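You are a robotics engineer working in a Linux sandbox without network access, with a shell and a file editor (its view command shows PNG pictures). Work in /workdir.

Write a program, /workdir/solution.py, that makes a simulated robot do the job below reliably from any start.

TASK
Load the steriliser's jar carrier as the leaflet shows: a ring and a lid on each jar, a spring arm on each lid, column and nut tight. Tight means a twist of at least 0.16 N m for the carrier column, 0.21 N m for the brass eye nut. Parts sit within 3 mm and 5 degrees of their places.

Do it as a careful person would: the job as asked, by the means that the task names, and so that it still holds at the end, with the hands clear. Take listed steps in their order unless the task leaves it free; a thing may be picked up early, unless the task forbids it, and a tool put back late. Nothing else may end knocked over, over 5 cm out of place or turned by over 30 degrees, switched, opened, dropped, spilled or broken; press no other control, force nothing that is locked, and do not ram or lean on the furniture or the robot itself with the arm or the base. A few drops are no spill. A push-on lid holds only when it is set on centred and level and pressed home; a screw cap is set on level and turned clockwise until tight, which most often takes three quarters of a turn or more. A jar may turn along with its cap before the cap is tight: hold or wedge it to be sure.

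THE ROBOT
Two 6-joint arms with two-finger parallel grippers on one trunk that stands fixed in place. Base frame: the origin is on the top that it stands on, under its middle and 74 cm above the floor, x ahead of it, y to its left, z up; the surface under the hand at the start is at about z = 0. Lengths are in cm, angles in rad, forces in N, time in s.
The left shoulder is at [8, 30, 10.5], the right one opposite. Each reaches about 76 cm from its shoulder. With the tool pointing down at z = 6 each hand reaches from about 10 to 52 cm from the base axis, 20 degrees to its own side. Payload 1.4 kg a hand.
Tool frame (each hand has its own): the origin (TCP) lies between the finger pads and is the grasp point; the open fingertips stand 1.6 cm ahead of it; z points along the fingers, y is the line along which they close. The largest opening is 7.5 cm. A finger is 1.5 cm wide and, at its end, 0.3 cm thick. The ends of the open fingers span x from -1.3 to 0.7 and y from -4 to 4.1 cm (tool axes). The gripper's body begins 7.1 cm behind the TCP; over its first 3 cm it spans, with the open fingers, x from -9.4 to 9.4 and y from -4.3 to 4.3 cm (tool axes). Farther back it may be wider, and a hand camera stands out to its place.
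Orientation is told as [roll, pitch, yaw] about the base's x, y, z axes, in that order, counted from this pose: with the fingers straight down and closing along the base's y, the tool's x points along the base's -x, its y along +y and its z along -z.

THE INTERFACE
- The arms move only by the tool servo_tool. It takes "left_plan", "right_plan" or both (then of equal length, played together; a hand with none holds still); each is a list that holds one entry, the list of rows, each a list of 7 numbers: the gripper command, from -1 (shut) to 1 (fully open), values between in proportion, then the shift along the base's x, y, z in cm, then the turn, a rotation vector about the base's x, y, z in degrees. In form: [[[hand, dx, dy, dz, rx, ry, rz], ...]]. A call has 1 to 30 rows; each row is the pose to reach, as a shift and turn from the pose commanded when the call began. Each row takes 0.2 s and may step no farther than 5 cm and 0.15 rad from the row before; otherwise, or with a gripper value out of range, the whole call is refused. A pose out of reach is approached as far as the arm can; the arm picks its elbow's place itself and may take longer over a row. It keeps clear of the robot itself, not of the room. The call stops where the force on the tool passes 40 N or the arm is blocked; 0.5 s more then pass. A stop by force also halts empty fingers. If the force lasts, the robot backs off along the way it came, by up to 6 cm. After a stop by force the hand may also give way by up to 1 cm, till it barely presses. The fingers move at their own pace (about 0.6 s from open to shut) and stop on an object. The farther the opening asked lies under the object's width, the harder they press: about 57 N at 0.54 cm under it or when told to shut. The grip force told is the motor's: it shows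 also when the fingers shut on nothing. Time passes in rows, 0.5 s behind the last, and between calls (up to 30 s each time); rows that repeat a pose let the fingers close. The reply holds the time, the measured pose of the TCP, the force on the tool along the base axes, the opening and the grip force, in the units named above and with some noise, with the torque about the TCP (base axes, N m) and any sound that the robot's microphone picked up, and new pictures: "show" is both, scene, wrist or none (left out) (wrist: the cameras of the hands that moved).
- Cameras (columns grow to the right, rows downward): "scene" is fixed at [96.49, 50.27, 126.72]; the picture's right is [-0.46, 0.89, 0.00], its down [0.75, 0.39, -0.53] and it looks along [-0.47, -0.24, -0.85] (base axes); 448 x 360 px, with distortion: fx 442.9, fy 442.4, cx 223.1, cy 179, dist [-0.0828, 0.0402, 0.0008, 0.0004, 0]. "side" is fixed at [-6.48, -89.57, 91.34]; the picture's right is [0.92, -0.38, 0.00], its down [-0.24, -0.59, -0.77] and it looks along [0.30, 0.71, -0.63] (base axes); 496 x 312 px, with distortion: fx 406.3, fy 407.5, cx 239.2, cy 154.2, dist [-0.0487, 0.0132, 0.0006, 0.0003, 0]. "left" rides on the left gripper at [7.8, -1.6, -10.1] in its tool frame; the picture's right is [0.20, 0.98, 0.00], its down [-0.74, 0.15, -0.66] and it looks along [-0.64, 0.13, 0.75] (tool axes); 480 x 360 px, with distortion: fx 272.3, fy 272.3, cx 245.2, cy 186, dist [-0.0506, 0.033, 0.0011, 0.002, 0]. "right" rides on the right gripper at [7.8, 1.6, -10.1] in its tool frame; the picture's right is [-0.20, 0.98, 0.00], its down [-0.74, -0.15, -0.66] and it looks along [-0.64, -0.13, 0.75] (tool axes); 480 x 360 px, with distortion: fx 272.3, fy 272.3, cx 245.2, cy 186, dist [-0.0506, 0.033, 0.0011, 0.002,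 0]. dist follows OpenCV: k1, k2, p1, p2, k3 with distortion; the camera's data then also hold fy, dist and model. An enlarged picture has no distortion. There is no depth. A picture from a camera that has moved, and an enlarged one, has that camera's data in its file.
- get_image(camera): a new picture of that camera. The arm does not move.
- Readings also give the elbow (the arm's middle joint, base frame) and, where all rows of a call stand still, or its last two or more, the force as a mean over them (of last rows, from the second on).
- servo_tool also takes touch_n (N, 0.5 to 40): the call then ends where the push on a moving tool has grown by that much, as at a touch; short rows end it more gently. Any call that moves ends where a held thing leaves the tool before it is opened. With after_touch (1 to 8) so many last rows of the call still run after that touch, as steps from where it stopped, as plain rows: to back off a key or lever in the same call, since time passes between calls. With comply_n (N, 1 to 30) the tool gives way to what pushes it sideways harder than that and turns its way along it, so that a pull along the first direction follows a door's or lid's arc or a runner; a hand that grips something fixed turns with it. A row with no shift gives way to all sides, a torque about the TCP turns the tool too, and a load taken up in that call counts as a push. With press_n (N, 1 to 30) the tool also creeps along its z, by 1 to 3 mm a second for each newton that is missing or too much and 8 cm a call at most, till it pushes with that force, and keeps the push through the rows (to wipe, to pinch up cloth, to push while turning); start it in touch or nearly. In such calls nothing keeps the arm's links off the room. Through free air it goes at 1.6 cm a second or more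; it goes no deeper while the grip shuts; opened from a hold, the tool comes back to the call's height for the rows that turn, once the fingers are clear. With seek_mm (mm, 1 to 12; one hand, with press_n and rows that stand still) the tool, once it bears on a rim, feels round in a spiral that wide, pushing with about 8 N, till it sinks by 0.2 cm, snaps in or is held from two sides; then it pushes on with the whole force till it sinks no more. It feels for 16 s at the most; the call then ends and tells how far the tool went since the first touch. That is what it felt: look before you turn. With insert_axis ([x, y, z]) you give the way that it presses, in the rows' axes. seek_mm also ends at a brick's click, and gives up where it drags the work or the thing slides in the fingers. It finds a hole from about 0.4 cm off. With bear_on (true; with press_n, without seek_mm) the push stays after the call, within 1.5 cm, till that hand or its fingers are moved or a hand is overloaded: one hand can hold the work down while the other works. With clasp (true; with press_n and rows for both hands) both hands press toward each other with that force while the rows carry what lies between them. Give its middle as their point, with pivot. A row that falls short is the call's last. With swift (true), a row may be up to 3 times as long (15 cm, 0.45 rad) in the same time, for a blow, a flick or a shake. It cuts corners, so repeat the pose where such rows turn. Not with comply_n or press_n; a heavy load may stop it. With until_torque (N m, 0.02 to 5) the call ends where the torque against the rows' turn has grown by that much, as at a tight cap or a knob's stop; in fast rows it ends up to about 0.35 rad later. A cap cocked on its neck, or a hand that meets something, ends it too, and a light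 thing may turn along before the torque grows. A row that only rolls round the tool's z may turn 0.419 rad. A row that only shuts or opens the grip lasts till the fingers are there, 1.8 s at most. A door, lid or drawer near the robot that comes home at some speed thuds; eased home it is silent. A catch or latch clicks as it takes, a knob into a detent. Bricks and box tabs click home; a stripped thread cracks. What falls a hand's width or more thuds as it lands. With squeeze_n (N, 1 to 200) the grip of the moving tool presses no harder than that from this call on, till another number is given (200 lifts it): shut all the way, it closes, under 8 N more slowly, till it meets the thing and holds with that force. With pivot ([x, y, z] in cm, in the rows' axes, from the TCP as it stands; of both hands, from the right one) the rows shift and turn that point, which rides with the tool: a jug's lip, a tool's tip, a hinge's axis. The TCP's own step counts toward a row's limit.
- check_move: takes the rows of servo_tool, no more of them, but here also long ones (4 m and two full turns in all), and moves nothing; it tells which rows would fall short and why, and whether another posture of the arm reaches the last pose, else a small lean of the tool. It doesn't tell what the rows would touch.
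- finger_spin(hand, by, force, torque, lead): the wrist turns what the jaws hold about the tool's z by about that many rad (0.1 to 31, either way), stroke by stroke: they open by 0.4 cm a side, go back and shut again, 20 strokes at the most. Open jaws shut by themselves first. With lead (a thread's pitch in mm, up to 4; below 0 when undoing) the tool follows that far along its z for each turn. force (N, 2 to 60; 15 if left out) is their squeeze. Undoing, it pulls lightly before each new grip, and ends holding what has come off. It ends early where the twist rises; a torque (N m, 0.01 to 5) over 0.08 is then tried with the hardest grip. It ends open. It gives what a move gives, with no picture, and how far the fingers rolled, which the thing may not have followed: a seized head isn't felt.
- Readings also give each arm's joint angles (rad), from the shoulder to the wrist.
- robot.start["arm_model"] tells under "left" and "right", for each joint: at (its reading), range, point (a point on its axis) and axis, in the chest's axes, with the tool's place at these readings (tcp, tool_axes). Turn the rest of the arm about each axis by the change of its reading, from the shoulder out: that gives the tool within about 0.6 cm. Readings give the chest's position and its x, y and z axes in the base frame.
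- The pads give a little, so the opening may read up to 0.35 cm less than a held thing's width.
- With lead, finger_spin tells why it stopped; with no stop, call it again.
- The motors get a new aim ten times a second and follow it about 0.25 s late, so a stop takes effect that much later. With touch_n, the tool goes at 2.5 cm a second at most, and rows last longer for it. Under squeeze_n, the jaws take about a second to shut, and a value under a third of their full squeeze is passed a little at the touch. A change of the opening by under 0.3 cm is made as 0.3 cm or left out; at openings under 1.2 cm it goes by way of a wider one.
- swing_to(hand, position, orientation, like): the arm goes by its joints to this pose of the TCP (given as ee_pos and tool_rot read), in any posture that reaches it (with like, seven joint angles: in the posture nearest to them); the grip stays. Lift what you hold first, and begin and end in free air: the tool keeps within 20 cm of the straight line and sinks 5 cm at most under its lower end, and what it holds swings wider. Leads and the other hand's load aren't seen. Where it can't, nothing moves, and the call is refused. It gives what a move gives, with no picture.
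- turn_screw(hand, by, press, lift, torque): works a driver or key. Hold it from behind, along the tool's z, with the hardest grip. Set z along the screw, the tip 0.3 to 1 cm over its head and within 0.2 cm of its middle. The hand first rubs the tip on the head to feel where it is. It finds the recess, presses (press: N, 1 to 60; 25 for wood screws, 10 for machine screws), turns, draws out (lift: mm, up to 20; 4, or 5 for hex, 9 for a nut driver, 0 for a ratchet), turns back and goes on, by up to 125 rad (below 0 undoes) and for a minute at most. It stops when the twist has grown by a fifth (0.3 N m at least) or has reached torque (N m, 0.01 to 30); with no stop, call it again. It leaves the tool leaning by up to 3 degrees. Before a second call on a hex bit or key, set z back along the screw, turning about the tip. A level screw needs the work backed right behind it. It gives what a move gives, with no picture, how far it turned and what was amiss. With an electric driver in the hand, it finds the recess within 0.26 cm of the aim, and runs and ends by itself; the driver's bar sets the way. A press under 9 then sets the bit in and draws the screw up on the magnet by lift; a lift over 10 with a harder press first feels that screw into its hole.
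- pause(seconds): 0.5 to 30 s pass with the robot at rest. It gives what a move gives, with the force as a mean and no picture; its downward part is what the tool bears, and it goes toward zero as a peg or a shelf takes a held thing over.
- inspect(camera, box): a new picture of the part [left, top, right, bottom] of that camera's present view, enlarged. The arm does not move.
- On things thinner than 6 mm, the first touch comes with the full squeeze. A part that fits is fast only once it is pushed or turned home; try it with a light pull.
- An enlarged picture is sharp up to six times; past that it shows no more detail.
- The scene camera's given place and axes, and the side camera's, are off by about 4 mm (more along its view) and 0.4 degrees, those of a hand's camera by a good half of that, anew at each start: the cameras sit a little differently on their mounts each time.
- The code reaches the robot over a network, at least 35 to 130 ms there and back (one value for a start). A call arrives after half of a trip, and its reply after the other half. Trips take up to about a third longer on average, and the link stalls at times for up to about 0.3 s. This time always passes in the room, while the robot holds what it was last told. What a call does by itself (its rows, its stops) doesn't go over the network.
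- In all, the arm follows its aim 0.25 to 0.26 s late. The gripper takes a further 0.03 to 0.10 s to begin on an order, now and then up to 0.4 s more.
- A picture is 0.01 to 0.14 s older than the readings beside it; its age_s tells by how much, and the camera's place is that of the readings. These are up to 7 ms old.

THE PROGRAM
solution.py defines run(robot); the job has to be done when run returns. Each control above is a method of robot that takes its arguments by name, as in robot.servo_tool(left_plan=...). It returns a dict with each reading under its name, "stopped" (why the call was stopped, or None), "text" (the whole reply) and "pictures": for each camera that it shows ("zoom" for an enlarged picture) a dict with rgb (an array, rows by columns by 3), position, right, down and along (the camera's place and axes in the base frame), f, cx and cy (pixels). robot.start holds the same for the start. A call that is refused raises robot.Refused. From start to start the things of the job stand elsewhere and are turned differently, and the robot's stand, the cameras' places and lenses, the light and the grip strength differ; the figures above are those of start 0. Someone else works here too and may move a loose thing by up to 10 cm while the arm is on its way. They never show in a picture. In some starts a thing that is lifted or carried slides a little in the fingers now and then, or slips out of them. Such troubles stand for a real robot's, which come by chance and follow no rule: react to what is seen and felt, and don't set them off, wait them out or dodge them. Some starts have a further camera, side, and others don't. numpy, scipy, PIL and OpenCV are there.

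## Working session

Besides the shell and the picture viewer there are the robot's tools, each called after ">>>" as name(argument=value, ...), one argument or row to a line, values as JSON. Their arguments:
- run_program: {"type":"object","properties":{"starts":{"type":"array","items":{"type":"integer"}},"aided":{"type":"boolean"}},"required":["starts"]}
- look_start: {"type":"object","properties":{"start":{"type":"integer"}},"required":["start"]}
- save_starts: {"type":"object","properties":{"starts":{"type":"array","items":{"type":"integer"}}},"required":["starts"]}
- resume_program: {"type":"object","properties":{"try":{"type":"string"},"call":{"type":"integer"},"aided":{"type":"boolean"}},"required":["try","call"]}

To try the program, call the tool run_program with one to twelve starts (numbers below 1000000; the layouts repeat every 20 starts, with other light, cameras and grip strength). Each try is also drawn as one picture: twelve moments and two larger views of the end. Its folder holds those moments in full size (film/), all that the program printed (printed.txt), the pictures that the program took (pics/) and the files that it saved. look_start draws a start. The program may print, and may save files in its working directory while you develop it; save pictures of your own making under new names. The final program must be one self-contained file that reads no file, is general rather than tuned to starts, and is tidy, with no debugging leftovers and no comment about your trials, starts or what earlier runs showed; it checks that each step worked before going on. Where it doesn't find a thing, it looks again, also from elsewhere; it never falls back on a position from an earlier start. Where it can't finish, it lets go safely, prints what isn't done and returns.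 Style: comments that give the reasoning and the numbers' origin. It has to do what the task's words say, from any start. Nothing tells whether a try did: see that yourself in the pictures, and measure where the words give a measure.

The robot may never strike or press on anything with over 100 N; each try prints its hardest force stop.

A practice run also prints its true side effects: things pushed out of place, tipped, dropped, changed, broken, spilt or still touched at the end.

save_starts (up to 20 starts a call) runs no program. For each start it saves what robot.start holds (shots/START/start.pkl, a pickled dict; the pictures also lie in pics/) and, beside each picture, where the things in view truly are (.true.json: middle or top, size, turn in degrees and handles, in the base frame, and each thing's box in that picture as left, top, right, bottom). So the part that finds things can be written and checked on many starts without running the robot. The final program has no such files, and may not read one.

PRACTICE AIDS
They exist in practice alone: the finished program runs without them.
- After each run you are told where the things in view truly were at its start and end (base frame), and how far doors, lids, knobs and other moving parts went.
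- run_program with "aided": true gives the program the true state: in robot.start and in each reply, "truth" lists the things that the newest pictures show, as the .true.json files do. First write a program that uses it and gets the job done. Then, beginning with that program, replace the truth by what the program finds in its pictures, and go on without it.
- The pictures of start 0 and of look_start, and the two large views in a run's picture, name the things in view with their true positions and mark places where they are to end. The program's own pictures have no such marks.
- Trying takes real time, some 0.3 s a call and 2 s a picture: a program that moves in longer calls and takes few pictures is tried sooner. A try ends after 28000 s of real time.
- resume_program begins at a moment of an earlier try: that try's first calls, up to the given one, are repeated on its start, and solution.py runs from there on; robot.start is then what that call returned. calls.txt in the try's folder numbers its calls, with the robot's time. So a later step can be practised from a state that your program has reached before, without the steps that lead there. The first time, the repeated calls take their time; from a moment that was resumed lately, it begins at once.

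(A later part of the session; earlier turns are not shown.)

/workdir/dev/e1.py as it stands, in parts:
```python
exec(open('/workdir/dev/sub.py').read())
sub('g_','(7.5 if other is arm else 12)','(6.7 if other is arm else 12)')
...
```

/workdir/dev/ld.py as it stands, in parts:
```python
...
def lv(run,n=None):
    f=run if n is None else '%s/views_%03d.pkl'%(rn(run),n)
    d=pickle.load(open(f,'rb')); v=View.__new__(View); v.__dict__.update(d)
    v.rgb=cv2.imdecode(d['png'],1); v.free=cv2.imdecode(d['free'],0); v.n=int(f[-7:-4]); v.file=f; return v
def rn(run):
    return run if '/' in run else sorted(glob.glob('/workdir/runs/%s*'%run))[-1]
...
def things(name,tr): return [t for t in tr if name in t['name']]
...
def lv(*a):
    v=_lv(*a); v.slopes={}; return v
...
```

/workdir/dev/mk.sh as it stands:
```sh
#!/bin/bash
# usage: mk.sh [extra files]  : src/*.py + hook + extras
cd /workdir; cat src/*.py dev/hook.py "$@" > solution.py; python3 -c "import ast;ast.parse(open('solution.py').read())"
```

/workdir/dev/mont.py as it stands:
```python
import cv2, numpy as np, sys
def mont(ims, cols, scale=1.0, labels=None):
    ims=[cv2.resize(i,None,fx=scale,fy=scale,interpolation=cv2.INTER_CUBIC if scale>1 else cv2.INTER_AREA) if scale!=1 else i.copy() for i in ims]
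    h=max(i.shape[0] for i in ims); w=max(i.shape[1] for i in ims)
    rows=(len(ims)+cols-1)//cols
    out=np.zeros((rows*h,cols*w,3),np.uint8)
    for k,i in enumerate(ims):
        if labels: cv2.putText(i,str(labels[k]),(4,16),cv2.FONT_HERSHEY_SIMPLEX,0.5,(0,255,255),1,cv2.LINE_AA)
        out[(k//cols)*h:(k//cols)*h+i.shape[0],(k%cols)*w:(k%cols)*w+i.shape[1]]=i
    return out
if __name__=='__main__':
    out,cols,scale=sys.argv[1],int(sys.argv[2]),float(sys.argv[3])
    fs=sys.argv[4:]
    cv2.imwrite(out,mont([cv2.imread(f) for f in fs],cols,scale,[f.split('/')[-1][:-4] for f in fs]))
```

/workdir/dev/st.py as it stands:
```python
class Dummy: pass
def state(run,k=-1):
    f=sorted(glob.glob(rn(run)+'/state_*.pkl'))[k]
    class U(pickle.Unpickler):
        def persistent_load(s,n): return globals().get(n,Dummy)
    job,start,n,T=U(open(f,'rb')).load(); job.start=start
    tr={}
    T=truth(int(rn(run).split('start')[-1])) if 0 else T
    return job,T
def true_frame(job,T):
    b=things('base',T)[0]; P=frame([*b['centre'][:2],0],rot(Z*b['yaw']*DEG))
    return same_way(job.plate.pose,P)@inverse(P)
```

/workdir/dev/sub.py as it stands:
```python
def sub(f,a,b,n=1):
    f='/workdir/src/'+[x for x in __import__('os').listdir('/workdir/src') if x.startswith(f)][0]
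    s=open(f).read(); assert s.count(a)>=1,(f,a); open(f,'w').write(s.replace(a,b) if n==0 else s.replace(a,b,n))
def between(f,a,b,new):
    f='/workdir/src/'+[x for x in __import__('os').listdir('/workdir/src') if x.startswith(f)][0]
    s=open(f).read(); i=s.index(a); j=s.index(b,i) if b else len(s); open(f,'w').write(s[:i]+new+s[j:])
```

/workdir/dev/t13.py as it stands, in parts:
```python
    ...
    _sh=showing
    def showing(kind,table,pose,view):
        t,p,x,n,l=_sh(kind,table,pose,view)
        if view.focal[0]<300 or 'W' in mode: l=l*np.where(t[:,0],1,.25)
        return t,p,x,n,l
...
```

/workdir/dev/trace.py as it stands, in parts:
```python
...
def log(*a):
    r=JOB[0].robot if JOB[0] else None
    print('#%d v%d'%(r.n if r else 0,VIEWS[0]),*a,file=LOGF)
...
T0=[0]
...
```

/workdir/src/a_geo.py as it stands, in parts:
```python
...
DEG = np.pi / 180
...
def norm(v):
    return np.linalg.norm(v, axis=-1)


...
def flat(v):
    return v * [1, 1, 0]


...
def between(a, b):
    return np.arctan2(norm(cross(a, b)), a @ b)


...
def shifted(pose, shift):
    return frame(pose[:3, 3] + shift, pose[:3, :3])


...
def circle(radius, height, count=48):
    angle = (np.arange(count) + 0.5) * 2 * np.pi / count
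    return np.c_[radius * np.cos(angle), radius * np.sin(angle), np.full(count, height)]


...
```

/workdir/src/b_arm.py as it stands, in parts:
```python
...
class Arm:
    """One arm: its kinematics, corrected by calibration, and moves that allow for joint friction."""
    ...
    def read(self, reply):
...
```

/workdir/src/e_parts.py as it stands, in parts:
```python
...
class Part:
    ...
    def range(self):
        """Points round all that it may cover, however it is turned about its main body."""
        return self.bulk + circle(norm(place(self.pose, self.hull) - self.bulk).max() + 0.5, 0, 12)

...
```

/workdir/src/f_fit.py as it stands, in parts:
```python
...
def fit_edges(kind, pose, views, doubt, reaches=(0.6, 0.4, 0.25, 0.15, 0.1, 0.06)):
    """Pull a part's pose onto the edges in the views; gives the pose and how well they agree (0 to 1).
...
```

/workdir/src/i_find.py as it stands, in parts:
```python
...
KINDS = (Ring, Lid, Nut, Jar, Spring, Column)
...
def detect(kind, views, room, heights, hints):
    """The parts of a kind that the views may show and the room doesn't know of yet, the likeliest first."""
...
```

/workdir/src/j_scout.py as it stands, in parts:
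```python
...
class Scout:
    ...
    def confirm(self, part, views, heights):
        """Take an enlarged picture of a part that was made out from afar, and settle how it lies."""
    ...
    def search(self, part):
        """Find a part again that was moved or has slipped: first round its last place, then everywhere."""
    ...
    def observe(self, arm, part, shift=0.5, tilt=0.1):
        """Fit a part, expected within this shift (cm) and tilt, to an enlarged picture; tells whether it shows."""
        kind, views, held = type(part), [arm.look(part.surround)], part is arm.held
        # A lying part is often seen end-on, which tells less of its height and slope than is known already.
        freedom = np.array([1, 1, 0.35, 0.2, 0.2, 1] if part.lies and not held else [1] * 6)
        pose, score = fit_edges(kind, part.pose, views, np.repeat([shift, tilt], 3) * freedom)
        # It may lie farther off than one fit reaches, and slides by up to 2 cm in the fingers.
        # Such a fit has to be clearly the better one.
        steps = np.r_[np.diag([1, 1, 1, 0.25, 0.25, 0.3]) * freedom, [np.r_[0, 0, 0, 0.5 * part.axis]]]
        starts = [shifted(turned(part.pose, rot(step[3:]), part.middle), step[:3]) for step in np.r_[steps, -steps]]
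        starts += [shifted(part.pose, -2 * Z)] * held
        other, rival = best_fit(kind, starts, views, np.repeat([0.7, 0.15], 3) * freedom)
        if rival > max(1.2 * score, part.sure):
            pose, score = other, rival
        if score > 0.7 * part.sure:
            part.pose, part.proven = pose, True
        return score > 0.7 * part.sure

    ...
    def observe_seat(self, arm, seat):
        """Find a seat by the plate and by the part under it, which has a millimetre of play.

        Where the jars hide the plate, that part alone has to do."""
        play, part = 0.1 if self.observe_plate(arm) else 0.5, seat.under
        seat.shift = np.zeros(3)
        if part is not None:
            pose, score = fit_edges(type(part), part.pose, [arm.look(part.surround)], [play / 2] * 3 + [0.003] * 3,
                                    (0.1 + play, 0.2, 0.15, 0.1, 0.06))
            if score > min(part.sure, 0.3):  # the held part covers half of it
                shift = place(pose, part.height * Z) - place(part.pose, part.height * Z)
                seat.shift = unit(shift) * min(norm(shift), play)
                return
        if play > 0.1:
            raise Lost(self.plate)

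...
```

```bash
cd /workdir; python3 - <<'E'
exec(open('dev/sub.py').read())
sub('j_','''        # It may lie farther off than one fit reaches''','''        if not (held or part.lies):
            # The edges of what lies under glass can tilt a free fit, so the expected tilt gets fits of its own.
            pose, score = max((pose, score), *(fit_edges(kind, shifted(part.pose, offset), views, [0.2] * 3 + [0.01] * 3, FINE)
                                               for offset in (0 * X, *circle(0.2, 0, 6))), key=lambda fit: fit[1])
        # It may lie farther off than one fit reaches''')
sub('j_','''[play / 2] * 3 + [0.003] * 3,
                                    (0.1 + play, 0.2, 0.15, 0.1, 0.06))''','''[play / 2] * 3 + [0.003] * 3,
                                    (0.1 + play, *FINE))''')
sub('f_','''def showing(''','''FINE = 0.2, 0.15, 0.1, 0.06  # how far (cm) edges are sought, round by round, from a pose that is nearly right


def showing(''')
E
cat > dev/t18.py <<'E'
exec(open('/workdir/dev/ld.py').read()); exec(open('/workdir/dev/st.py').read())
import re
NM={'ring':'jar ring','jar':'cherry','lid':'jar lid','spring':'spring','column':'column','eye nut':'nut'}
for run in sorted(d[14:] for d in glob.glob('/workdir/runs/0[3-9]*')):
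    if not os.path.exists(rn(run)+'/log.txt'): continue
    L=open(rn(run)+'/log.txt').read().split('\n')
    for i,a in enumerate(L[:-3]):
        m=re.search(r'v(\d+) SEARCH ([a-z ]+) \[([^\]]*)\]',L[i+2]); r=re.search(r'in row (\d+).*held thing left',a)
        if r and m:
            n=int(m[1]); p=np.array(m[3].split(),float)
            try: T0=lv(run,n).truth; 
            except Exception: continue
            out=None
            for k in range(1,8):
                try: T=lv(run,n+k).truth
                except Exception: break
                if T:
                    c=[t for t in things(NM[m[2]],T) if not any(norm(np.array(t['centre'])-u['centre'])<.3 for u in things(NM[m[2]],T0))]
                    if c: out=c[0]; break
            pl=things('base',T0 or []) or things('base',T or [])
            print(run,m[2],L[i+1].split()[3],'row',r[1],'z %.0f'%p[2],'from plate',pl and round(norm(flat(p-pl[0]['centre']))),'->',out and (np.round(np.array(out['centre'])-flat(p),1),out['tilt']))
E
python3 -W ignore dev/t18.py
```

```text
032_start25 jar line_up row 7 z 12 from plate 29 -> (array([0.1, 7.5, 4.3]), 0)
032_start25 ring line_up row 12 z 12 from plate 9 -> (array([ 0.4, -1.5,  1. ]), 0)
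034_start35 ring line row 4 z 3 from plate 18 -> None
034_start35 lid line row 6 z 5 from plate 26 -> (array([1. , 0.1, 1.5]), 0)
034_start36 ring line_up row 8 z 9 from plate 24 -> (array([-0.1, -4.8,  1.9]), 20)
034_start36 lid line row 7 z 3 from plate 15 -> None
035_start38 jar line_up row 6 z 9 from plate 26 -> (array([-2.5,  4. ,  4.3]), 0)
035_start38 eye nut set_down row 22 z 18 from plate 20 -> (array([4.9, 7.1, 2.2]), 0)
037_start41 column line row 6 z 4 from plate 21 -> (array([-0. , -0.8,  1.3]), 92)
037_start51 lid line_up row 8 z 9 from plate 26 -> (array([ 2.1, -1.7,  1.5]), 0)
037_start60 ring line_up row 10 z 8 from plate 15 -> (array([-1.3, -2.1,  1.2]), 18)
037_start60 ring edge_to row 1 z 8 from plate 6 -> (array([-0.5,  0. ,  7.5]), 12)
037_start63 jar line_up row 12 z 9 from plate 23 -> (array([-1.8,  4.5,  4.3]), 0)
037_start63 lid line_up row 7 z 13 from plate 12 -> (array([ 4.5, -3.9,  1.1]), 11)
040_start73 column line_up row 3 z 9 from plate 42 -> (array([ 1.1, -0.3,  5.3]), 0)
040_start73 ring line_up row 7 z 10 from plate 29 -> (array([-2.5, -6. ,  1. ]), 0)
040_start76 spring line_up row 7 z 11 from plate 19 -> (array([0.6, 4.1, 2.1]), 7)
041_start93 column set_down row 8 z 10 from plate 48 -> (array([10.3,  2.5,  1.3]), 92)
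041_start93 ring line_up row 25 z 13 from plate 6 -> (array([ 2.4, -1.3,  4.7]), 86)
041_start95 jar line row 7 z 8 from plate 48 -> None
041_start95 spring line_up row 5 z 7 from plate 26 -> (array([2. , 2.7, 1.5]), 0)
041_start99 jar line_up row 5 z 13 from plate 35 -> (array([1.4, 3.2, 4.3]), 0)
```

```bash
cd /workdir; cat > dev/t19.py <<'E'
# replay confirm and observe on recorded views
exec(open('/workdir/dev/ld.py').read()); exec(open('/workdir/dev/st.py').read())
import re
KN={k.name:k for k in KINDS}
for run in sys.argv[1:]:
    job,T=state(run,0); L=open(rn(run)+'/log.txt').read().split('FILL 1 ')[0].split('\n'); n0=int([l for l in L if 'SURVEY' in l][0].split()[1][1:])
    vs=[v for v in [lv(run,n) for n in range(n0+1,n0+21)] if v.focal[0]<300]; out=run[-3:]
    job.room.parts=[job.plate]; job.go=lambda *a:None; job.make_way=lambda a:None
    for k in (Nut,Column):
        m=[m for l in L if (m:=re.search(r'v(\d+) +confirm (%s) (True|False) [\d.]+ \[([^\]]*)\].*err \[([^\]]*)\] true tilt (\d+)'%k.name,l))][0]
        v=lv(run,int(m[1])); c=np.array(m[4].split(),float)-np.array(m[5].split(),float)
        Arm.look=lambda s,p=None:v
        p=detect(k,vs,job.room,np.array([k.level]),())[0]; e0=norm(p.middle-c); ok=job.confirm(p,vs,np.array([k.level])); e1=norm(p.middle-c); ok2=job.observe(job.left,p)
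        out+=' | %s %.1f %s %.1f tilt %.0f/%s %s %.1f'%(k.name,e0,ok,e1,between(p.axis,Z)/DEG,m[6],ok2,norm(p.middle-c))
    print(out,flush=True)
E
ls -d runs/04[01]* | sed 's/runs.//' | (ulimit -v 3000000; xargs -P2 -n6 python3 -W ignore dev/t19.py 2>&1)
```

```text
t66 | eye nut 1.6 True 0.3 tilt 90/90 True 0.3 | column 0.2 True 0.2 tilt 89/90 True 0.2
t74 | eye nut 0.3 True 0.3 tilt 92/90 True 0.2 | column 0.1 True 0.2 tilt 92/92 True 0.2
t67 | eye nut 1.4 True 0.4 tilt 90/90 True 0.4 | column 0.4 True 0.3 tilt 96/95 True 0.3
t75 | eye nut 0.2 True 0.3 tilt 90/90 True 0.3 | column 0.2 True 0.1 tilt 89/90 True 0.1
t68 | eye nut 0.9 True 0.1 tilt 92/90 True 0.2 | column 0.2 True 0.2 tilt 89/90 True 0.2
t76 | eye nut 0.9 True 0.1 tilt 113/113 True 0.1 | column 0.5 True 0.4 tilt 90/90 True 0.4
t70 | eye nut 1.1 True 0.5 tilt 90/90 True 0.4 | column 0.6 True 0.1 tilt 90/90 True 0.3
t77 | eye nut 0.2 True 0.1 tilt 90/90 True 0.1 | column 0.3 True 0.4 tilt 93/90 True 0.4
t72 | eye nut 2.5 True 0.4 tilt 88/90 True 0.4 | column 0.1 True 0.2 tilt 82/83 True 0.3
t82 | eye nut 1.1 True 0.3 tilt 90/90 True 0.3 | column 0.3 True 0.2 tilt 81/81 True 0.2
t73 | eye nut 0.1 True 0.1 tilt 89/90 True 0.1 | column 0.3 True 0.3 tilt 89/90 True 0.3
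t83 | eye nut 0.4 True 0.2 tilt 89/90 True 0.2 | column 0.1 True 0.2 tilt 90/90 True 0.2
100 | eye nut 0.4 True 0.3 tilt 90/90 True 0.3 | column 0.3 True 0.2 tilt 91/90 True 0.2
t90 | eye nut 0.3 True 0.4 tilt 90/90 True 0.4 | column 0.4 True 0.4 tilt 90/90 True 0.4
101 | eye nut 1.1 True 0.3 tilt 90/90 True 0.3 | column 0.5 True 0.3 tilt 90/90 True 0.2
t91 | eye nut 2.3 True 0.6 tilt 90/90 True 0.6 | column 0.2 True 0.1 tilt 90/90 True 0.1
102 | eye nut 1.3 True 0.2 tilt 89/90 True 0.2 | column 0.2 True 0.1 tilt 81/81 True 0.1
t93 | eye nut 0.3 True 0.1 tilt 90/90 True 0.1 | column 0.2 True 0.4 tilt 89/90 True 0.4
t86 | eye nut 2.4 True 0.2 tilt 90/90 True 0.2 | column 0.2 True 0.1 tilt 90/90 True 0.1
t95 | eye nut 1.2 True 0.2 tilt 91/90 True 0.2 | column 0.3 True 0.2 tilt 89/90 True 0.2
t88 | eye nut 0.6 True 0.1 tilt 91/90 True 0.1 | column 0.7 True 0.3 tilt 90/90 True 0.3
t96 | eye nut 0.8 True 0.2 tilt 113/113 True 0.2 | column 0.3 True 0.3 tilt 90/90 True 0.3
t89 | eye nut 2.4 True 0.4 tilt 89/90 True 0.3 | column 0.1 True 0.3 tilt 89/90 True 0.2
t99 | eye nut 1.2 True 0.2 tilt 91/90 True 0.2 | column 0.2 True 0.2 tilt 92/92 True 0.3
```

```bash
cd /workdir; bash dev/mk.sh dev/trace.py; df -h /workdir | tail -1
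```

```text
/dev/vda        252G   12G   70G  14% /
```

>>> run_program(
  starts=[103,104,105,107,112,114,117,118,109,113,115,120],
  aided=true,
)

```text
start 103: the program ran to its end; ended at 1837 s after 984 calls; force stops 0; side effects: none; picture: runs/042_start103/film.png
truly, at the start (base frame, cm): round carrier base middle [27.8, 20.0, 1.0], turned -90.0 degrees; small cherry jar middle [3.2, 52.7, 3.5], turned -161.0 degrees; rubber jar ring middle [21.6, -1.5, 1.8], turned -92.0 degrees; glass jar lid middle [34.1, -9.8, 1.5], turned 112.0 degrees; small cherry jar middle [13.7, 52.4, 3.5], turned -3.0 degrees; rubber jar ring middle [21.3, -11.0, 1.8], turned -92.0 degrees; glass jar lid middle [34.3, -23.4, 1.5], turned 46.0 degrees; small cherry jar middle [30.8, 60.5, 4.3], turned -90.0 degrees; rubber jar ring middle [21.1, -20.5, 1.8], turned -92.0 degrees; glass jar lid middle [41.3, 3.4, 1.3], turned 79.0 degrees; small cherry jar middle [42.0, 60.9, 4.3], turned -76.0 degrees; rubber jar ring middle [30.6, -1.7, 1.8], turned -92.0 degrees; glass jar lid middle [42.6, -12.1, 1.5], turned 23.0 degrees; four-armed lid spring middle [35.3, 34.6, 1.5], turned 159.0 degrees; carrier column middle [14.0, 41.3, 1.4], turned 154.0 degrees; brass eye nut middle [27.4, -7.5, 2.2], turned -172.0 degrees
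truly, at the end (base frame, cm): round carrier base middle [27.8, 20.1, 1.0], turned -90.0 degrees; small cherry jar middle [32.3, 15.4, 4.3], turned -86.0 degrees; rubber jar ring middle [32.4, 15.4, 6.9], turned -16.0 degrees; glass jar lid middle [32.2, 24.6, 7.7], turned 154.0 degrees; small cherry jar middle [32.3, 24.6, 4.3], turned -65.0 degrees; rubber jar ring middle [23.3, 15.6, 6.9], turned 147.0 degrees; glass jar lid middle [23.4, 24.7, 7.7], turned 123.0 degrees; small cherry jar middle [23.2, 15.6, 4.3], turned 157.0 degrees; rubber jar ring middle [23.4, 24.7, 6.9], turned -105.0 degrees; glass jar lid middle [32.3, 15.5, 7.7], turned 170.0 degrees; small cherry jar middle [23.3, 24.6, 4.3], turned 89.0 degrees; rubber jar ring middle [32.3, 24.6, 6.9], turned 161.0 degrees; glass jar lid middle [23.1, 15.6, 7.7], turned 69.0 degrees; four-armed lid spring middle [27.8, 20.0, 9.1], turned 45.0 degrees; carrier column middle [27.8, 20.1, 6.1], turned -120.0 degrees; brass eye nut middle [27.7, 20.1, 12.0], turned -43.0 degrees
The carrier is loaded.

start 104: the program ran to its end; ended at 1795 s after 974 calls; force stops 0; side effects: none; picture: runs/042_start104/film.png
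truly, at the start (base frame, cm): round carrier base middle [30.9, 32.6, 1.0], turned -7.0 degrees; small cherry jar middle [9.9, 64.4, 3.5], turned -107.0 degrees; rubber jar ring middle [20.9, 8.9, 1.8], turned -85.0 degrees; glass jar lid middle [30.8, -1.4, 1.5], turned 27.0 degrees; small cherry jar middle [22.6, 60.8, 4.3], turned 77.0 degrees; rubber jar ring middle [21.8, -0.6, 1.8], turned -85.0 degrees; glass jar lid middle [31.1, -11.2, 1.5], turned -112.0 degrees; small cherry jar middle [32.7, 68.3, 4.3], turned 5.0 degrees; rubber jar ring middle [22.6, -10.0, 1.8], turned -85.0 degrees; glass jar lid middle [40.4, 12.6, 1.5], turned 81.0 degrees; small cherry jar middle [44.1, 70.5, 4.3], turned 18.0 degrees; rubber jar ring middle [29.9, 9.7, 1.8], turned -85.0 degrees; glass jar lid middle [44.0, 0.5, 1.5], turned 29.0 degrees; four-armed lid spring middle [36.7, 51.1, 1.5], turned -16.0 degrees; carrier column middle [14.6, 56.9, 1.5], turned -139.0 degrees; brass eye nut middle [40.6, -13.0, 2.2], turned 52.0 degrees
truly, at the end (base frame, cm): round carrier base middle [30.9, 32.6, 1.0], turned -7.0 degrees; small cherry jar middle [35.9, 36.5, 4.3], turned 159.0 degrees; rubber jar ring middle [35.9, 36.5, 6.9], turned 93.0 degrees; glass jar lid middle [34.7, 27.6, 7.7], turned -10.0 degrees; small cherry jar middle [34.8, 27.6, 4.3], turned 176.0 degrees; rubber jar ring middle [27.1, 37.5, 6.9], turned -13.0 degrees; glass jar lid middle [26.9, 37.5, 7.7], turned -120.0 degrees; small cherry jar middle [27.0, 37.5, 4.3], turned -79.0 degrees; rubber jar ring middle [25.8, 28.6, 6.9], turned -11.0 degrees; glass jar lid middle [35.8, 36.4, 7.7], turned -79.0 degrees; small cherry jar middle [25.9, 28.6, 4.3], turned 15.0 degrees; rubber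 jar ring middle [34.9, 27.5, 6.9], turned 3.0 degrees; glass jar lid middle [25.8, 28.5, 7.7], turned 114.0 degrees; four-armed lid spring middle [30.8, 32.5, 9.1], turned -52.0 degrees; carrier column middle [30.9, 32.6, 6.1], turned -139.0 degrees; brass eye nut middle [30.9, 32.6, 12.0], turned -3.0 degrees
The carrier is loaded.

start 105: the program ran to its end; ended at 1945 s after 1037 calls; force stops 0; side effects: none; picture: runs/042_start105/film.png
truly, at the start (base frame, cm): round carrier base middle [27.5, 29.6, 1.0], turned -89.0 degrees; small cherry jar middle [1.1, 64.2, 3.5], turned -106.0 degrees; rubber jar ring middle [21.7, 12.7, 1.8], turned -91.0 degrees; glass jar lid middle [28.7, 1.3, 1.5], turned -180.0 degrees; small cherry jar middle [12.6, 62.6, 3.5], turned 12.0 degrees; rubber jar ring middle [21.5, 3.2, 1.8], turned -91.0 degrees; glass jar lid middle [34.2, -10.4, 1.5], turned 144.0 degrees; small cherry jar middle [30.8, 70.5, 4.3], turned -90.0 degrees; rubber jar ring middle [21.4, -6.3, 1.8], turned -91.0 degrees; glass jar lid middle [39.7, 12.4, 1.5], turned -91.0 degrees; small cherry jar middle [39.8, 70.5, 4.3], turned -90.0 degrees; rubber jar ring middle [30.7, 12.5, 1.8], turned -91.0 degrees; glass jar lid middle [45.3, -3.9, 1.2], turned 73.0 degrees; four-armed lid spring middle [33.6, 46.5, 1.5], turned 75.0 degrees; carrier column middle [12.8, 49.5, 1.4], turned 91.0 degrees; brass eye nut middle [38.2, -3.6, 2.2], turned 24.0 degrees
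truly, at the end (base frame, cm): round carrier base middle [27.7, 29.7, 1.0], turned -90.0 degrees; small cherry jar middle [32.1, 34.2, 4.3], turned -19.0 degrees; rubber jar ring middle [32.1, 25.2, 6.9], turned -121.0 degrees; glass jar lid middle [32.1, 25.1, 7.7], turned 151.0 degrees; small cherry jar middle [32.1, 25.2, 4.3], turned -48.0 degrees; rubber jar ring middle [23.2, 25.0, 6.9], turned -61.0 degrees; glass jar lid middle [23.1, 25.0, 7.7], turned -166.0 degrees; small cherry jar middle [23.2, 25.1, 4.3], turned -163.0 degrees; rubber jar ring middle [23.2, 34.0, 6.9], turned 87.0 degrees; glass jar lid middle [32.2, 34.1, 7.7], turned -4.0 degrees; small cherry jar middle [23.1, 34.1, 4.3], turned -151.0 degrees; rubber jar ring middle [32.1, 34.2, 6.9], turned -179.0 degrees; glass jar lid middle [23.1, 34.1, 7.7], turned 56.0 degrees; four-armed lid spring middle [27.6, 29.6, 9.1], turned -45.0 degrees; carrier column middle [27.7, 29.7, 6.1], turned 135.0 degrees; brass eye nut middle [27.7, 29.7, 12.0], turned 2.0 degrees
The carrier is loaded.

start 107: the program ran to its end; ended at 1970 s after 1044 calls; force stops 0; side effects: none; picture: runs/042_start107/film.png
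truly, at the start (base frame, cm): round carrier base middle [25.5, 21.5, 1.0], turned 179.0 degrees; small cherry jar middle [10.1, 67.3, 3.5], turned 81.0 degrees; rubber jar ring middle [26.8, 4.0, 1.8], turned -90.0 degrees; glass jar lid middle [36.8, -3.8, 1.5], turned 79.0 degrees; small cherry jar middle [25.4, 55.9, 4.3], turned 118.0 degrees; rubber jar ring middle [26.8, -5.5, 1.8], turned -90.0 degrees; glass jar lid middle [35.8, -15.0, 1.5], turned -90.0 degrees; small cherry jar middle [36.5, 64.8, 4.3], turned -90.0 degrees; rubber jar ring middle [26.8, -15.0, 1.8], turned -90.0 degrees; glass jar lid middle [44.8, 4.0, 1.5], turned -90.0 degrees; small cherry jar middle [47.4, 57.1, 4.3], turned -162.0 degrees; rubber jar ring middle [35.8, 4.0, 1.8], turned -90.0 degrees; glass jar lid middle [49.8, -8.0, 1.3], turned -55.0 degrees; four-armed lid spring middle [39.2, 42.8, 1.8], turned -3.0 degrees; carrier column middle [21.6, 43.9, 1.9], turned 120.0 degrees; brass eye nut middle [45.6, -20.8, 1.4], turned -150.0 degrees
truly, at the end (base frame, cm): round carrier base middle [25.7, 21.4, 1.0], turned 179.0 degrees; small cherry jar middle [30.2, 25.8, 4.3], turned 155.0 degrees; rubber jar ring middle [30.2, 16.7, 6.9], turned 47.0 degrees; glass jar lid middle [30.0, 16.8, 7.7], turned 63.0 degrees; small cherry jar middle [30.1, 16.8, 4.3], turned -122.0 degrees; rubber jar ring middle [21.1, 17.0, 6.9], turned 88.0 degrees; glass jar lid middle [21.0, 17.0, 7.7], turned -77.0 degrees; small cherry jar middle [21.1, 17.0, 4.3], turned 123.0 degrees; rubber jar ring middle [21.2, 26.0, 6.9], turned -13.0 degrees; glass jar lid middle [30.3, 25.8, 7.7], turned -75.0 degrees; small cherry jar middle [21.1, 26.0, 4.3], turned 90.0 degrees; rubber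 jar ring middle [30.2, 25.8, 6.9], turned 132.0 degrees; glass jar lid middle [21.1, 26.1, 7.7], turned 10.0 degrees; four-armed lid spring middle [25.7, 21.3, 9.1], turned 44.0 degrees; carrier column middle [25.6, 21.4, 6.1], turned 75.0 degrees; brass eye nut middle [25.6, 21.4, 12.0], turned -79.0 degrees
The carrier is loaded.

start 112: the program ran to its end; ended at 2095 s after 1065 calls; force stops 0; side effects: none; picture: runs/042_start112/film.png
truly, at the start (base frame, cm): round carrier base middle [33.2, 11.3, 1.0], turned -87.0 degrees; small cherry jar middle [27.8, 56.1, 4.3], turned -91.0 degrees; rubber jar ring middle [26.8, -6.0, 1.8], turned -90.0 degrees; glass jar lid middle [35.8, -15.5, 1.5], turned -90.0 degrees; small cherry jar middle [18.1, 42.3, 3.5], turned -173.0 degrees; rubber jar ring middle [26.8, -15.5, 1.8], turned -90.0 degrees; glass jar lid middle [35.3, -28.2, 1.5], turned -139.0 degrees; small cherry jar middle [36.8, 56.0, 4.3], turned -91.0 degrees; rubber jar ring middle [26.8, -25.0, 1.8], turned -90.0 degrees; glass jar lid middle [45.8, -3.9, 1.5], turned 79.0 degrees; small cherry jar middle [47.1, 61.4, 4.1], turned -99.0 degrees; rubber jar ring middle [35.8, -6.0, 1.8], turned -90.0 degrees; glass jar lid middle [46.8, -18.5, 1.5], turned 127.0 degrees; four-armed lid spring middle [39.1, 35.6, 1.5], turned -50.0 degrees; carrier column middle [23.2, 32.5, 2.1], turned 74.0 degrees; brass eye nut middle [47.3, -30.2, 2.2], turned -46.0 degrees
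truly, at the end (base frame, cm): round carrier base middle [33.2, 11.4, 1.0], turned -87.0 degrees; small cherry jar middle [37.5, 16.1, 4.3], turned -165.0 degrees; rubber jar ring middle [37.9, 6.9, 6.9], turned 77.0 degrees; glass jar lid middle [37.5, 16.2, 7.7], turned -41.0 degrees; small cherry jar middle [37.9, 7.0, 4.3], turned 132.0 degrees; rubber jar ring middle [29.0, 6.5, 6.9], turned -66.0 degrees; glass jar lid middle [28.4, 15.6, 7.7], turned 8.0 degrees; small cherry jar middle [28.9, 6.6, 4.3], turned 125.0 degrees; rubber jar ring middle [28.4, 15.6, 6.9], turned -48.0 degrees; glass jar lid middle [37.8, 7.0, 7.7], turned 9.0 degrees; small cherry jar middle [28.4, 15.6, 4.3], turned 146.0 degrees; rubber jar ring middle [37.6, 16.2, 6.9], turned -106.0 degrees; glass jar lid middle [29.0, 6.6, 7.7], turned -171.0 degrees; four-armed lid spring middle [33.1, 11.3, 9.1], turned -41.0 degrees; carrier column middle [33.2, 11.4, 6.1], turned -158.0 degrees; brass eye nut middle [33.2, 11.4, 12.0], turned 22.0 degrees
the ring is not where it was
the lid is not where it was
the spring is not where it was
The carrier is loaded.

start 114: the program ran to its end; ended at 1913 s after 1006 calls; force stops 0; side effects: none; picture: runs/042_start114/film.png
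truly, at the start (base frame, cm): round carrier base middle [22.8, 30.0, 1.0], turned -90.0 degrees; small cherry jar middle [14.0, 71.0, 4.3], turned 129.0 degrees; rubber jar ring middle [17.1, 10.3, 1.8], turned -95.0 degrees; glass jar lid middle [25.2, 0.1, 1.5], turned -95.0 degrees; small cherry jar middle [12.4, 57.6, 4.3], turned 17.0 degrees; rubber jar ring middle [16.3, 0.9, 1.8], turned -95.0 degrees; glass jar lid middle [26.6, -11.2, 1.5], turned -129.0 degrees; small cherry jar middle [25.8, 70.5, 4.3], turned -90.0 degrees; rubber jar ring middle [15.4, -8.6, 1.8], turned -95.0 degrees; glass jar lid middle [34.3, 14.6, 1.3], turned -73.0 degrees; small cherry jar middle [34.8, 70.5, 4.3], turned -90.0 degrees; rubber jar ring middle [26.1, 9.5, 1.8], turned -95.0 degrees; glass jar lid middle [38.9, -12.3, 1.2], turned -146.0 degrees; four-armed lid spring middle [31.8, 45.4, 1.4], turned 3.0 degrees; carrier column middle [7.1, 47.6, 1.3], turned 163.0 degrees; brass eye nut middle [23.0, 14.8, 1.4], turned -5.0 degrees
truly, at the end (base frame, cm): round carrier base middle [23.0, 30.2, 1.0], turned -91.0 degrees; small cherry jar middle [27.3, 25.6, 4.3], turned -82.0 degrees; rubber jar ring middle [27.5, 34.7, 6.9], turned 23.0 degrees; glass jar lid middle [27.4, 25.5, 7.7], turned -110.0 degrees; small cherry jar middle [27.5, 34.7, 4.3], turned 59.0 degrees; rubber jar ring middle [18.6, 34.7, 6.9], turned -35.0 degrees; glass jar lid middle [18.5, 34.7, 7.7], turned -104.0 degrees; small cherry jar middle [18.5, 34.7, 4.3], turned -164.0 degrees; rubber jar ring middle [18.4, 25.6, 6.9], turned 114.0 degrees; glass jar lid middle [27.5, 34.7, 7.7], turned 29.0 degrees; small cherry jar middle [18.3, 25.7, 4.3], turned 115.0 degrees; rubber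 jar ring middle [27.3, 25.6, 6.9], turned -50.0 degrees; glass jar lid middle [18.4, 25.7, 7.7], turned -45.0 degrees; four-armed lid spring middle [23.0, 30.1, 9.1], turned 45.0 degrees; carrier column middle [22.9, 30.2, 6.1], turned 106.0 degrees; brass eye nut middle [22.9, 30.2, 12.0], turned -23.0 degrees
the lid is not where it was
The carrier is loaded.

start 117: the program ran to its end; ended at 1772 s after 940 calls; force stops 0; side effects: none; picture: runs/042_start117/film.png
truly, at the start (base frame, cm): round carrier base middle [34.7, 24.9, 1.0], turned -17.0 degrees; small cherry jar middle [16.4, 69.6, 3.5], turned -63.0 degrees; rubber jar ring middle [26.5, 2.6, 1.8], turned -93.0 degrees; glass jar lid middle [34.9, -7.4, 1.5], turned -93.0 degrees; small cherry jar middle [20.3, 45.8, 3.9], turned 55.0 degrees; rubber jar ring middle [25.9, -6.9, 1.8], turned -93.0 degrees; glass jar lid middle [34.6, -19.7, 1.5], turned -139.0 degrees; small cherry jar middle [35.8, 65.5, 4.3], turned -90.0 degrees; rubber jar ring middle [25.4, -16.3, 1.8], turned -93.0 degrees; glass jar lid middle [46.5, 3.5, 1.5], turned -3.0 degrees; small cherry jar middle [46.3, 69.4, 4.3], turned 111.0 degrees; rubber jar ring middle [35.5, 2.1, 1.8], turned -93.0 degrees; glass jar lid middle [41.6, -7.6, 1.5], turned -3.0 degrees; four-armed lid spring middle [40.3, 50.0, 2.5], turned -45.0 degrees; carrier column middle [9.1, 48.2, 1.4], turned 129.0 degrees; brass eye nut middle [33.1, 11.9, 1.4], turned 94.0 degrees
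truly, at the end (base frame, cm): round carrier base middle [34.8, 24.9, 1.0], turned -17.0 degrees; small cherry jar middle [37.8, 19.4, 4.3], turned -152.0 degrees; rubber jar ring middle [40.5, 27.8, 6.9], turned -61.0 degrees; glass jar lid middle [40.4, 27.8, 7.7], turned -23.0 degrees; small cherry jar middle [40.4, 27.8, 4.3], turned 36.0 degrees; rubber jar ring middle [31.8, 30.5, 6.9], turned 119.0 degrees; glass jar lid middle [29.1, 22.0, 7.7], turned -128.0 degrees; small cherry jar middle [31.7, 30.5, 4.3], turned 86.0 degrees; rubber jar ring middle [29.1, 21.9, 6.9], turned 6.0 degrees; glass jar lid middle [37.8, 19.5, 7.7], turned -112.0 degrees; small cherry jar middle [29.2, 22.0, 4.3], turned 65.0 degrees; rubber jar ring middle [37.9, 19.4, 6.9], turned 177.0 degrees; glass jar lid middle [31.7, 30.6, 7.7], turned -22.0 degrees; four-armed lid spring middle [34.8, 24.9, 9.1], turned -152.0 degrees; carrier column middle [34.8, 24.9, 6.1], turned -73.0 degrees; brass eye nut middle [34.8, 24.9, 12.0], turned 99.0 degrees
The carrier is loaded.

start 118: the program ran to its end; ended at 2079 s after 1074 calls; force stops 0; side effects: none; picture: runs/042_start118/film.png
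truly, at the start (base frame, cm): round carrier base middle [31.9, 23.4, 1.0], turned -94.0 degrees; small cherry jar middle [27.1, 67.0, 4.3], turned -15.0 degrees; rubber jar ring middle [26.8, 4.0, 1.8], turned -90.0 degrees; glass jar lid middle [35.8, -5.5, 1.5], turned -90.0 degrees; small cherry jar middle [24.2, 56.6, 4.3], turned -157.0 degrees; rubber jar ring middle [26.8, -5.5, 1.8], turned -90.0 degrees; glass jar lid middle [35.8, -15.0, 1.5], turned -90.0 degrees; small cherry jar middle [37.1, 66.8, 4.3], turned -78.0 degrees; rubber jar ring middle [26.8, -15.0, 1.8], turned -90.0 degrees; glass jar lid middle [45.9, 2.1, 1.5], turned -35.0 degrees; small cherry jar middle [51.5, 59.9, 3.9], turned -99.0 degrees; rubber jar ring middle [35.8, 4.0, 1.8], turned -90.0 degrees; glass jar lid middle [45.5, -8.2, 1.5], turned -156.0 degrees; four-armed lid spring middle [34.2, 42.5, 1.5], turned -16.0 degrees; carrier column middle [15.3, 41.7, 1.4], turned 150.0 degrees; brass eye nut middle [43.8, -20.8, 1.4], turned -154.0 degrees
truly, at the end (base frame, cm): round carrier base middle [31.8, 23.6, 1.0], turned -96.0 degrees; small cherry jar middle [36.7, 27.6, 4.3], turned 175.0 degrees; rubber jar ring middle [35.9, 18.8, 6.9], turned -78.0 degrees; glass jar lid middle [35.7, 18.7, 7.7], turned -82.0 degrees; small cherry jar middle [35.8, 18.7, 4.3], turned 107.0 degrees; rubber jar ring middle [26.8, 19.4, 6.9], turned -135.0 degrees; glass jar lid middle [26.7, 19.5, 7.7], turned 28.0 degrees; small cherry jar middle [26.8, 19.5, 4.3], turned 179.0 degrees; rubber jar ring middle [27.8, 28.7, 6.9], turned 94.0 degrees; glass jar lid middle [36.7, 27.5, 7.7], turned -12.0 degrees; small cherry jar middle [27.7, 28.6, 4.3], turned 165.0 degrees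; rubber jar ring middle [36.8, 27.5, 6.9], turned -72.0 degrees; glass jar lid middle [27.6, 28.6, 7.7], turned -161.0 degrees; four-armed lid spring middle [31.7, 23.7, 9.1], turned 129.0 degrees; carrier column middle [31.8, 23.6, 6.1], turned 14.0 degrees; brass eye nut middle [31.8, 23.6, 12.0], turned 178.0 degrees
the jar is not where it was
the ring is not where it was
the eye nut is not where it was
The carrier is loaded.

start 109: the program ran to its end; ended at 1888 s after 990 calls; force stops 0; side effects: none; picture: runs/042_start109/film.png
truly, at the start (base frame, cm): round carrier base middle [28.1, 14.2, 1.0], turned 167.0 degrees; small cherry jar middle [24.9, 55.8, 4.3], turned 4.0 degrees; rubber jar ring middle [27.9, -6.0, 1.8], turned -91.0 degrees; glass jar lid middle [36.6, -15.7, 1.5], turned -91.0 degrees; small cherry jar middle [17.3, 33.1, 3.5], turned 140.0 degrees; rubber jar ring middle [27.6, -15.5, 1.8], turned -91.0 degrees; glass jar lid middle [38.9, -23.6, 1.5], turned 13.0 degrees; small cherry jar middle [35.8, 55.5, 4.3], turned -90.0 degrees; rubber jar ring middle [27.4, -25.0, 1.8], turned -91.0 degrees; glass jar lid middle [45.9, -6.4, 1.5], turned -91.0 degrees; small cherry jar middle [44.8, 55.5, 4.3], turned -90.0 degrees; rubber jar ring middle [36.9, -6.2, 1.8], turned -91.0 degrees; glass jar lid middle [44.2, -15.4, 1.5], turned 99.0 degrees; four-armed lid spring middle [40.3, 40.0, 2.5], turned -45.0 degrees; carrier column middle [25.2, 40.7, 2.0], turned 109.0 degrees; brass eye nut middle [45.3, -33.6, 1.4], turned 98.0 degrees
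truly, at the end (base frame, cm): round carrier base middle [28.0, 14.4, 1.0], turned 167.0 degrees; small cherry jar middle [33.3, 17.8, 4.3], turned -87.0 degrees; rubber jar ring middle [31.5, 8.9, 6.9], turned 51.0 degrees; glass jar lid middle [33.2, 17.8, 7.7], turned -29.0 degrees; small cherry jar middle [31.4, 9.0, 4.3], turned 81.0 degrees; rubber jar ring middle [22.6, 10.9, 6.9], turned -7.0 degrees; glass jar lid middle [24.5, 19.8, 7.7], turned 131.0 degrees; small cherry jar middle [22.6, 10.9, 4.3], turned 120.0 degrees; rubber jar ring middle [24.5, 19.7, 6.9], turned -104.0 degrees; glass jar lid middle [31.4, 9.0, 7.7], turned 177.0 degrees; small cherry jar middle [24.5, 19.8, 4.3], turned 149.0 degrees; rubber jar ring middle [33.4, 17.8, 6.9], turned -95.0 degrees; glass jar lid middle [22.5, 10.9, 7.7], turned 143.0 degrees; four-armed lid spring middle [28.0, 14.3, 9.1], turned -149.0 degrees; carrier column middle [28.0, 14.4, 6.1], turned -134.0 degrees; brass eye nut middle [28.0, 14.4, 12.0], turned -91.0 degrees
The carrier is loaded.

start 113: the program ran to its end; ended at 1892 s after 998 calls; force stops 0; side effects: none; picture: runs/042_start113/film.png
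truly, at the start (base frame, cm): round carrier base middle [32.5, 19.8, 1.0], turned -101.0 degrees; small cherry jar middle [7.5, 46.2, 3.5], turned -117.0 degrees; rubber jar ring middle [27.6, -1.7, 1.8], turned -92.0 degrees; glass jar lid middle [36.9, -18.1, 1.5], turned 6.0 degrees; small cherry jar middle [27.5, 38.1, 4.3], turned -97.0 degrees; rubber jar ring middle [27.3, -11.2, 1.8], turned -92.0 degrees; glass jar lid middle [48.6, -10.0, 1.5], turned -25.0 degrees; small cherry jar middle [35.3, 51.2, 4.3], turned 7.0 degrees; rubber jar ring middle [26.9, -20.7, 1.8], turned -92.0 degrees; glass jar lid middle [44.7, -0.2, 1.5], turned -93.0 degrees; small cherry jar middle [35.9, 60.4, 4.3], turned -81.0 degrees; rubber jar ring middle [36.6, -2.0, 1.8], turned -92.0 degrees; glass jar lid middle [50.7, -21.0, 1.2], turned 1.0 degrees; four-armed lid spring middle [39.7, 36.3, 1.5], turned 3.0 degrees; carrier column middle [18.7, 40.1, 1.4], turned -135.0 degrees; brass eye nut middle [34.7, -26.2, 2.2], turned -53.0 degrees
truly, at the end (base frame, cm): round carrier base middle [32.6, 19.8, 1.0], turned -101.0 degrees; small cherry jar middle [36.1, 14.4, 4.3], turned 97.0 degrees; rubber jar ring middle [36.1, 14.3, 6.9], turned 3.0 degrees; glass jar lid middle [37.8, 23.1, 7.7], turned 88.0 degrees; small cherry jar middle [37.8, 23.2, 4.3], turned -166.0 degrees; rubber jar ring middle [27.3, 16.2, 6.9], turned 122.0 degrees; glass jar lid middle [27.1, 16.2, 7.7], turned 28.0 degrees; small cherry jar middle [27.2, 16.2, 4.3], turned -124.0 degrees; rubber jar ring middle [29.0, 25.2, 6.9], turned -40.0 degrees; glass jar lid middle [36.0, 14.4, 7.7], turned -132.0 degrees; small cherry jar middle [29.0, 25.1, 4.3], turned -1.0 degrees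; rubber jar ring middle [37.8, 23.2, 6.9], turned 151.0 degrees; glass jar lid middle [29.0, 25.2, 7.7], turned 124.0 degrees; four-armed lid spring middle [32.5, 19.8, 9.1], turned -56.0 degrees; carrier column middle [32.6, 19.8, 6.1], turned 152.0 degrees; brass eye nut middle [32.6, 19.8, 12.0], turned -69.0 degrees
the lid is not where it was
The carrier is loaded.

start 115: the program ran to its end; ended at 1994 s after 1043 calls; force stops 0; side effects: none; picture: runs/042_start115/film.png
truly, at the start (base frame, cm): round carrier base middle [21.3, 12.6, 1.0], turned -92.0 degrees; small cherry jar middle [4.9, 44.1, 3.5], turned 153.0 degrees; rubber jar ring middle [26.6, -4.9, 1.8], turned -89.0 degrees; glass jar lid middle [35.3, -12.2, 1.5], turned 14.0 degrees; small cherry jar middle [17.1, 42.4, 3.5], turned -63.0 degrees; rubber jar ring middle [26.9, -14.4, 1.8], turned -89.0 degrees; glass jar lid middle [38.9, -27.6, 1.5], turned 155.0 degrees; small cherry jar middle [30.6, 57.0, 4.3], turned 173.0 degrees; rubber jar ring middle [27.1, -23.9, 1.8], turned -89.0 degrees; glass jar lid middle [44.3, 0.5, 1.5], turned -124.0 degrees; small cherry jar middle [48.0, 52.6, 4.3], turned 11.0 degrees; rubber jar ring middle [35.6, -4.7, 1.8], turned -89.0 degrees; glass jar lid middle [44.9, -13.9, 1.5], turned -89.0 degrees; four-armed lid spring middle [40.8, 34.1, 1.5], turned -25.0 degrees; carrier column middle [19.2, 34.0, 1.4], turned -126.0 degrees; brass eye nut middle [47.5, -22.1, 2.2], turned 54.0 degrees
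truly, at the end (base frame, cm): round carrier base middle [21.4, 12.7, 1.0], turned -96.0 degrees; small cherry jar middle [25.4, 7.7, 4.3], turned -76.0 degrees; rubber jar ring middle [25.4, 7.7, 6.9], turned -62.0 degrees; glass jar lid middle [26.2, 16.6, 7.7], turned 114.0 degrees; small cherry jar middle [26.3, 16.6, 4.3], turned -23.0 degrees; rubber jar ring middle [16.5, 8.8, 6.9], turned -58.0 degrees; glass jar lid middle [17.3, 17.6, 7.7], turned 44.0 degrees; small cherry jar middle [16.5, 8.7, 4.3], turned 124.0 degrees; rubber jar ring middle [17.2, 17.6, 6.9], turned -121.0 degrees; glass jar lid middle [25.5, 7.7, 7.7], turned -146.0 degrees; small cherry jar middle [17.3, 17.6, 4.3], turned 170.0 degrees; rubber jar ring middle [26.3, 16.6, 6.9], turned 61.0 degrees; glass jar lid middle [16.5, 8.8, 7.7], turned -156.0 degrees; four-armed lid spring middle [21.3, 12.7, 9.1], turned -51.0 degrees; carrier column middle [21.4, 12.7, 6.1], turned 41.0 degrees; brass eye nut middle [21.4, 12.7, 12.0], turned -152.0 degrees
the lid is not where it was
The carrier is loaded.

start 120: the program ran to its end; ended at 1868 s after 989 calls; force stops 0; side effects: none; picture: runs/042_start120/film.png
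truly, at the start (base frame, cm): round carrier base middle [27.9, 13.1, 1.0], turned 77.0 degrees; small cherry jar middle [20.1, 56.4, 3.9], turned -41.0 degrees; rubber jar ring middle [26.7, -6.1, 1.8], turned -90.0 degrees; glass jar lid middle [35.7, -15.6, 1.5], turned -90.0 degrees; small cherry jar middle [17.1, 42.7, 3.5], turned 117.0 degrees; rubber jar ring middle [26.7, -15.6, 1.8], turned -90.0 degrees; glass jar lid middle [50.5, -25.0, 1.2], turned -89.0 degrees; small cherry jar middle [35.8, 55.5, 4.3], turned -90.0 degrees; rubber jar ring middle [26.6, -25.1, 1.8], turned -90.0 degrees; glass jar lid middle [46.4, -1.7, 1.5], turned 88.0 degrees; small cherry jar middle [48.8, 56.9, 4.3], turned -153.0 degrees; rubber jar ring middle [35.7, -6.1, 1.8], turned -90.0 degrees; glass jar lid middle [49.6, -11.2, 1.4], turned -107.0 degrees; four-armed lid spring middle [40.3, 40.0, 2.5], turned -45.0 degrees; carrier column middle [17.7, 32.4, 1.4], turned 100.0 degrees; brass eye nut middle [36.6, -21.4, 2.2], turned 161.0 degrees
truly, at the end (base frame, cm): round carrier base middle [28.0, 13.2, 1.0], turned 77.0 degrees; small cherry jar middle [33.5, 16.5, 4.3], turned -132.0 degrees; rubber jar ring middle [31.3, 7.7, 6.9], turned 89.0 degrees; glass jar lid middle [33.4, 16.6, 7.7], turned -91.0 degrees; small cherry jar middle [31.2, 7.8, 4.3], turned -72.0 degrees; rubber jar ring middle [22.6, 9.7, 6.9], turned 17.0 degrees; glass jar lid middle [24.5, 18.6, 7.7], turned -13.0 degrees; small cherry jar middle [22.6, 9.8, 4.3], turned 155.0 degrees; rubber jar ring middle [24.6, 18.6, 6.9], turned -11.0 degrees; glass jar lid middle [31.2, 7.8, 7.7], turned 88.0 degrees; small cherry jar middle [24.6, 18.6, 4.3], turned 88.0 degrees;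 rubber jar ring middle [33.5, 16.5, 6.9], turned 131.0 degrees; glass jar lid middle [22.6, 9.7, 7.7], turned -31.0 degrees; four-armed lid spring middle [27.9, 13.2, 9.1], turned -57.0 degrees; carrier column middle [28.0, 13.2, 6.1], turned 106.0 degrees; brass eye nut middle [28.0, 13.2, 12.0], turned -118.0 degrees
The carrier is loaded.
```

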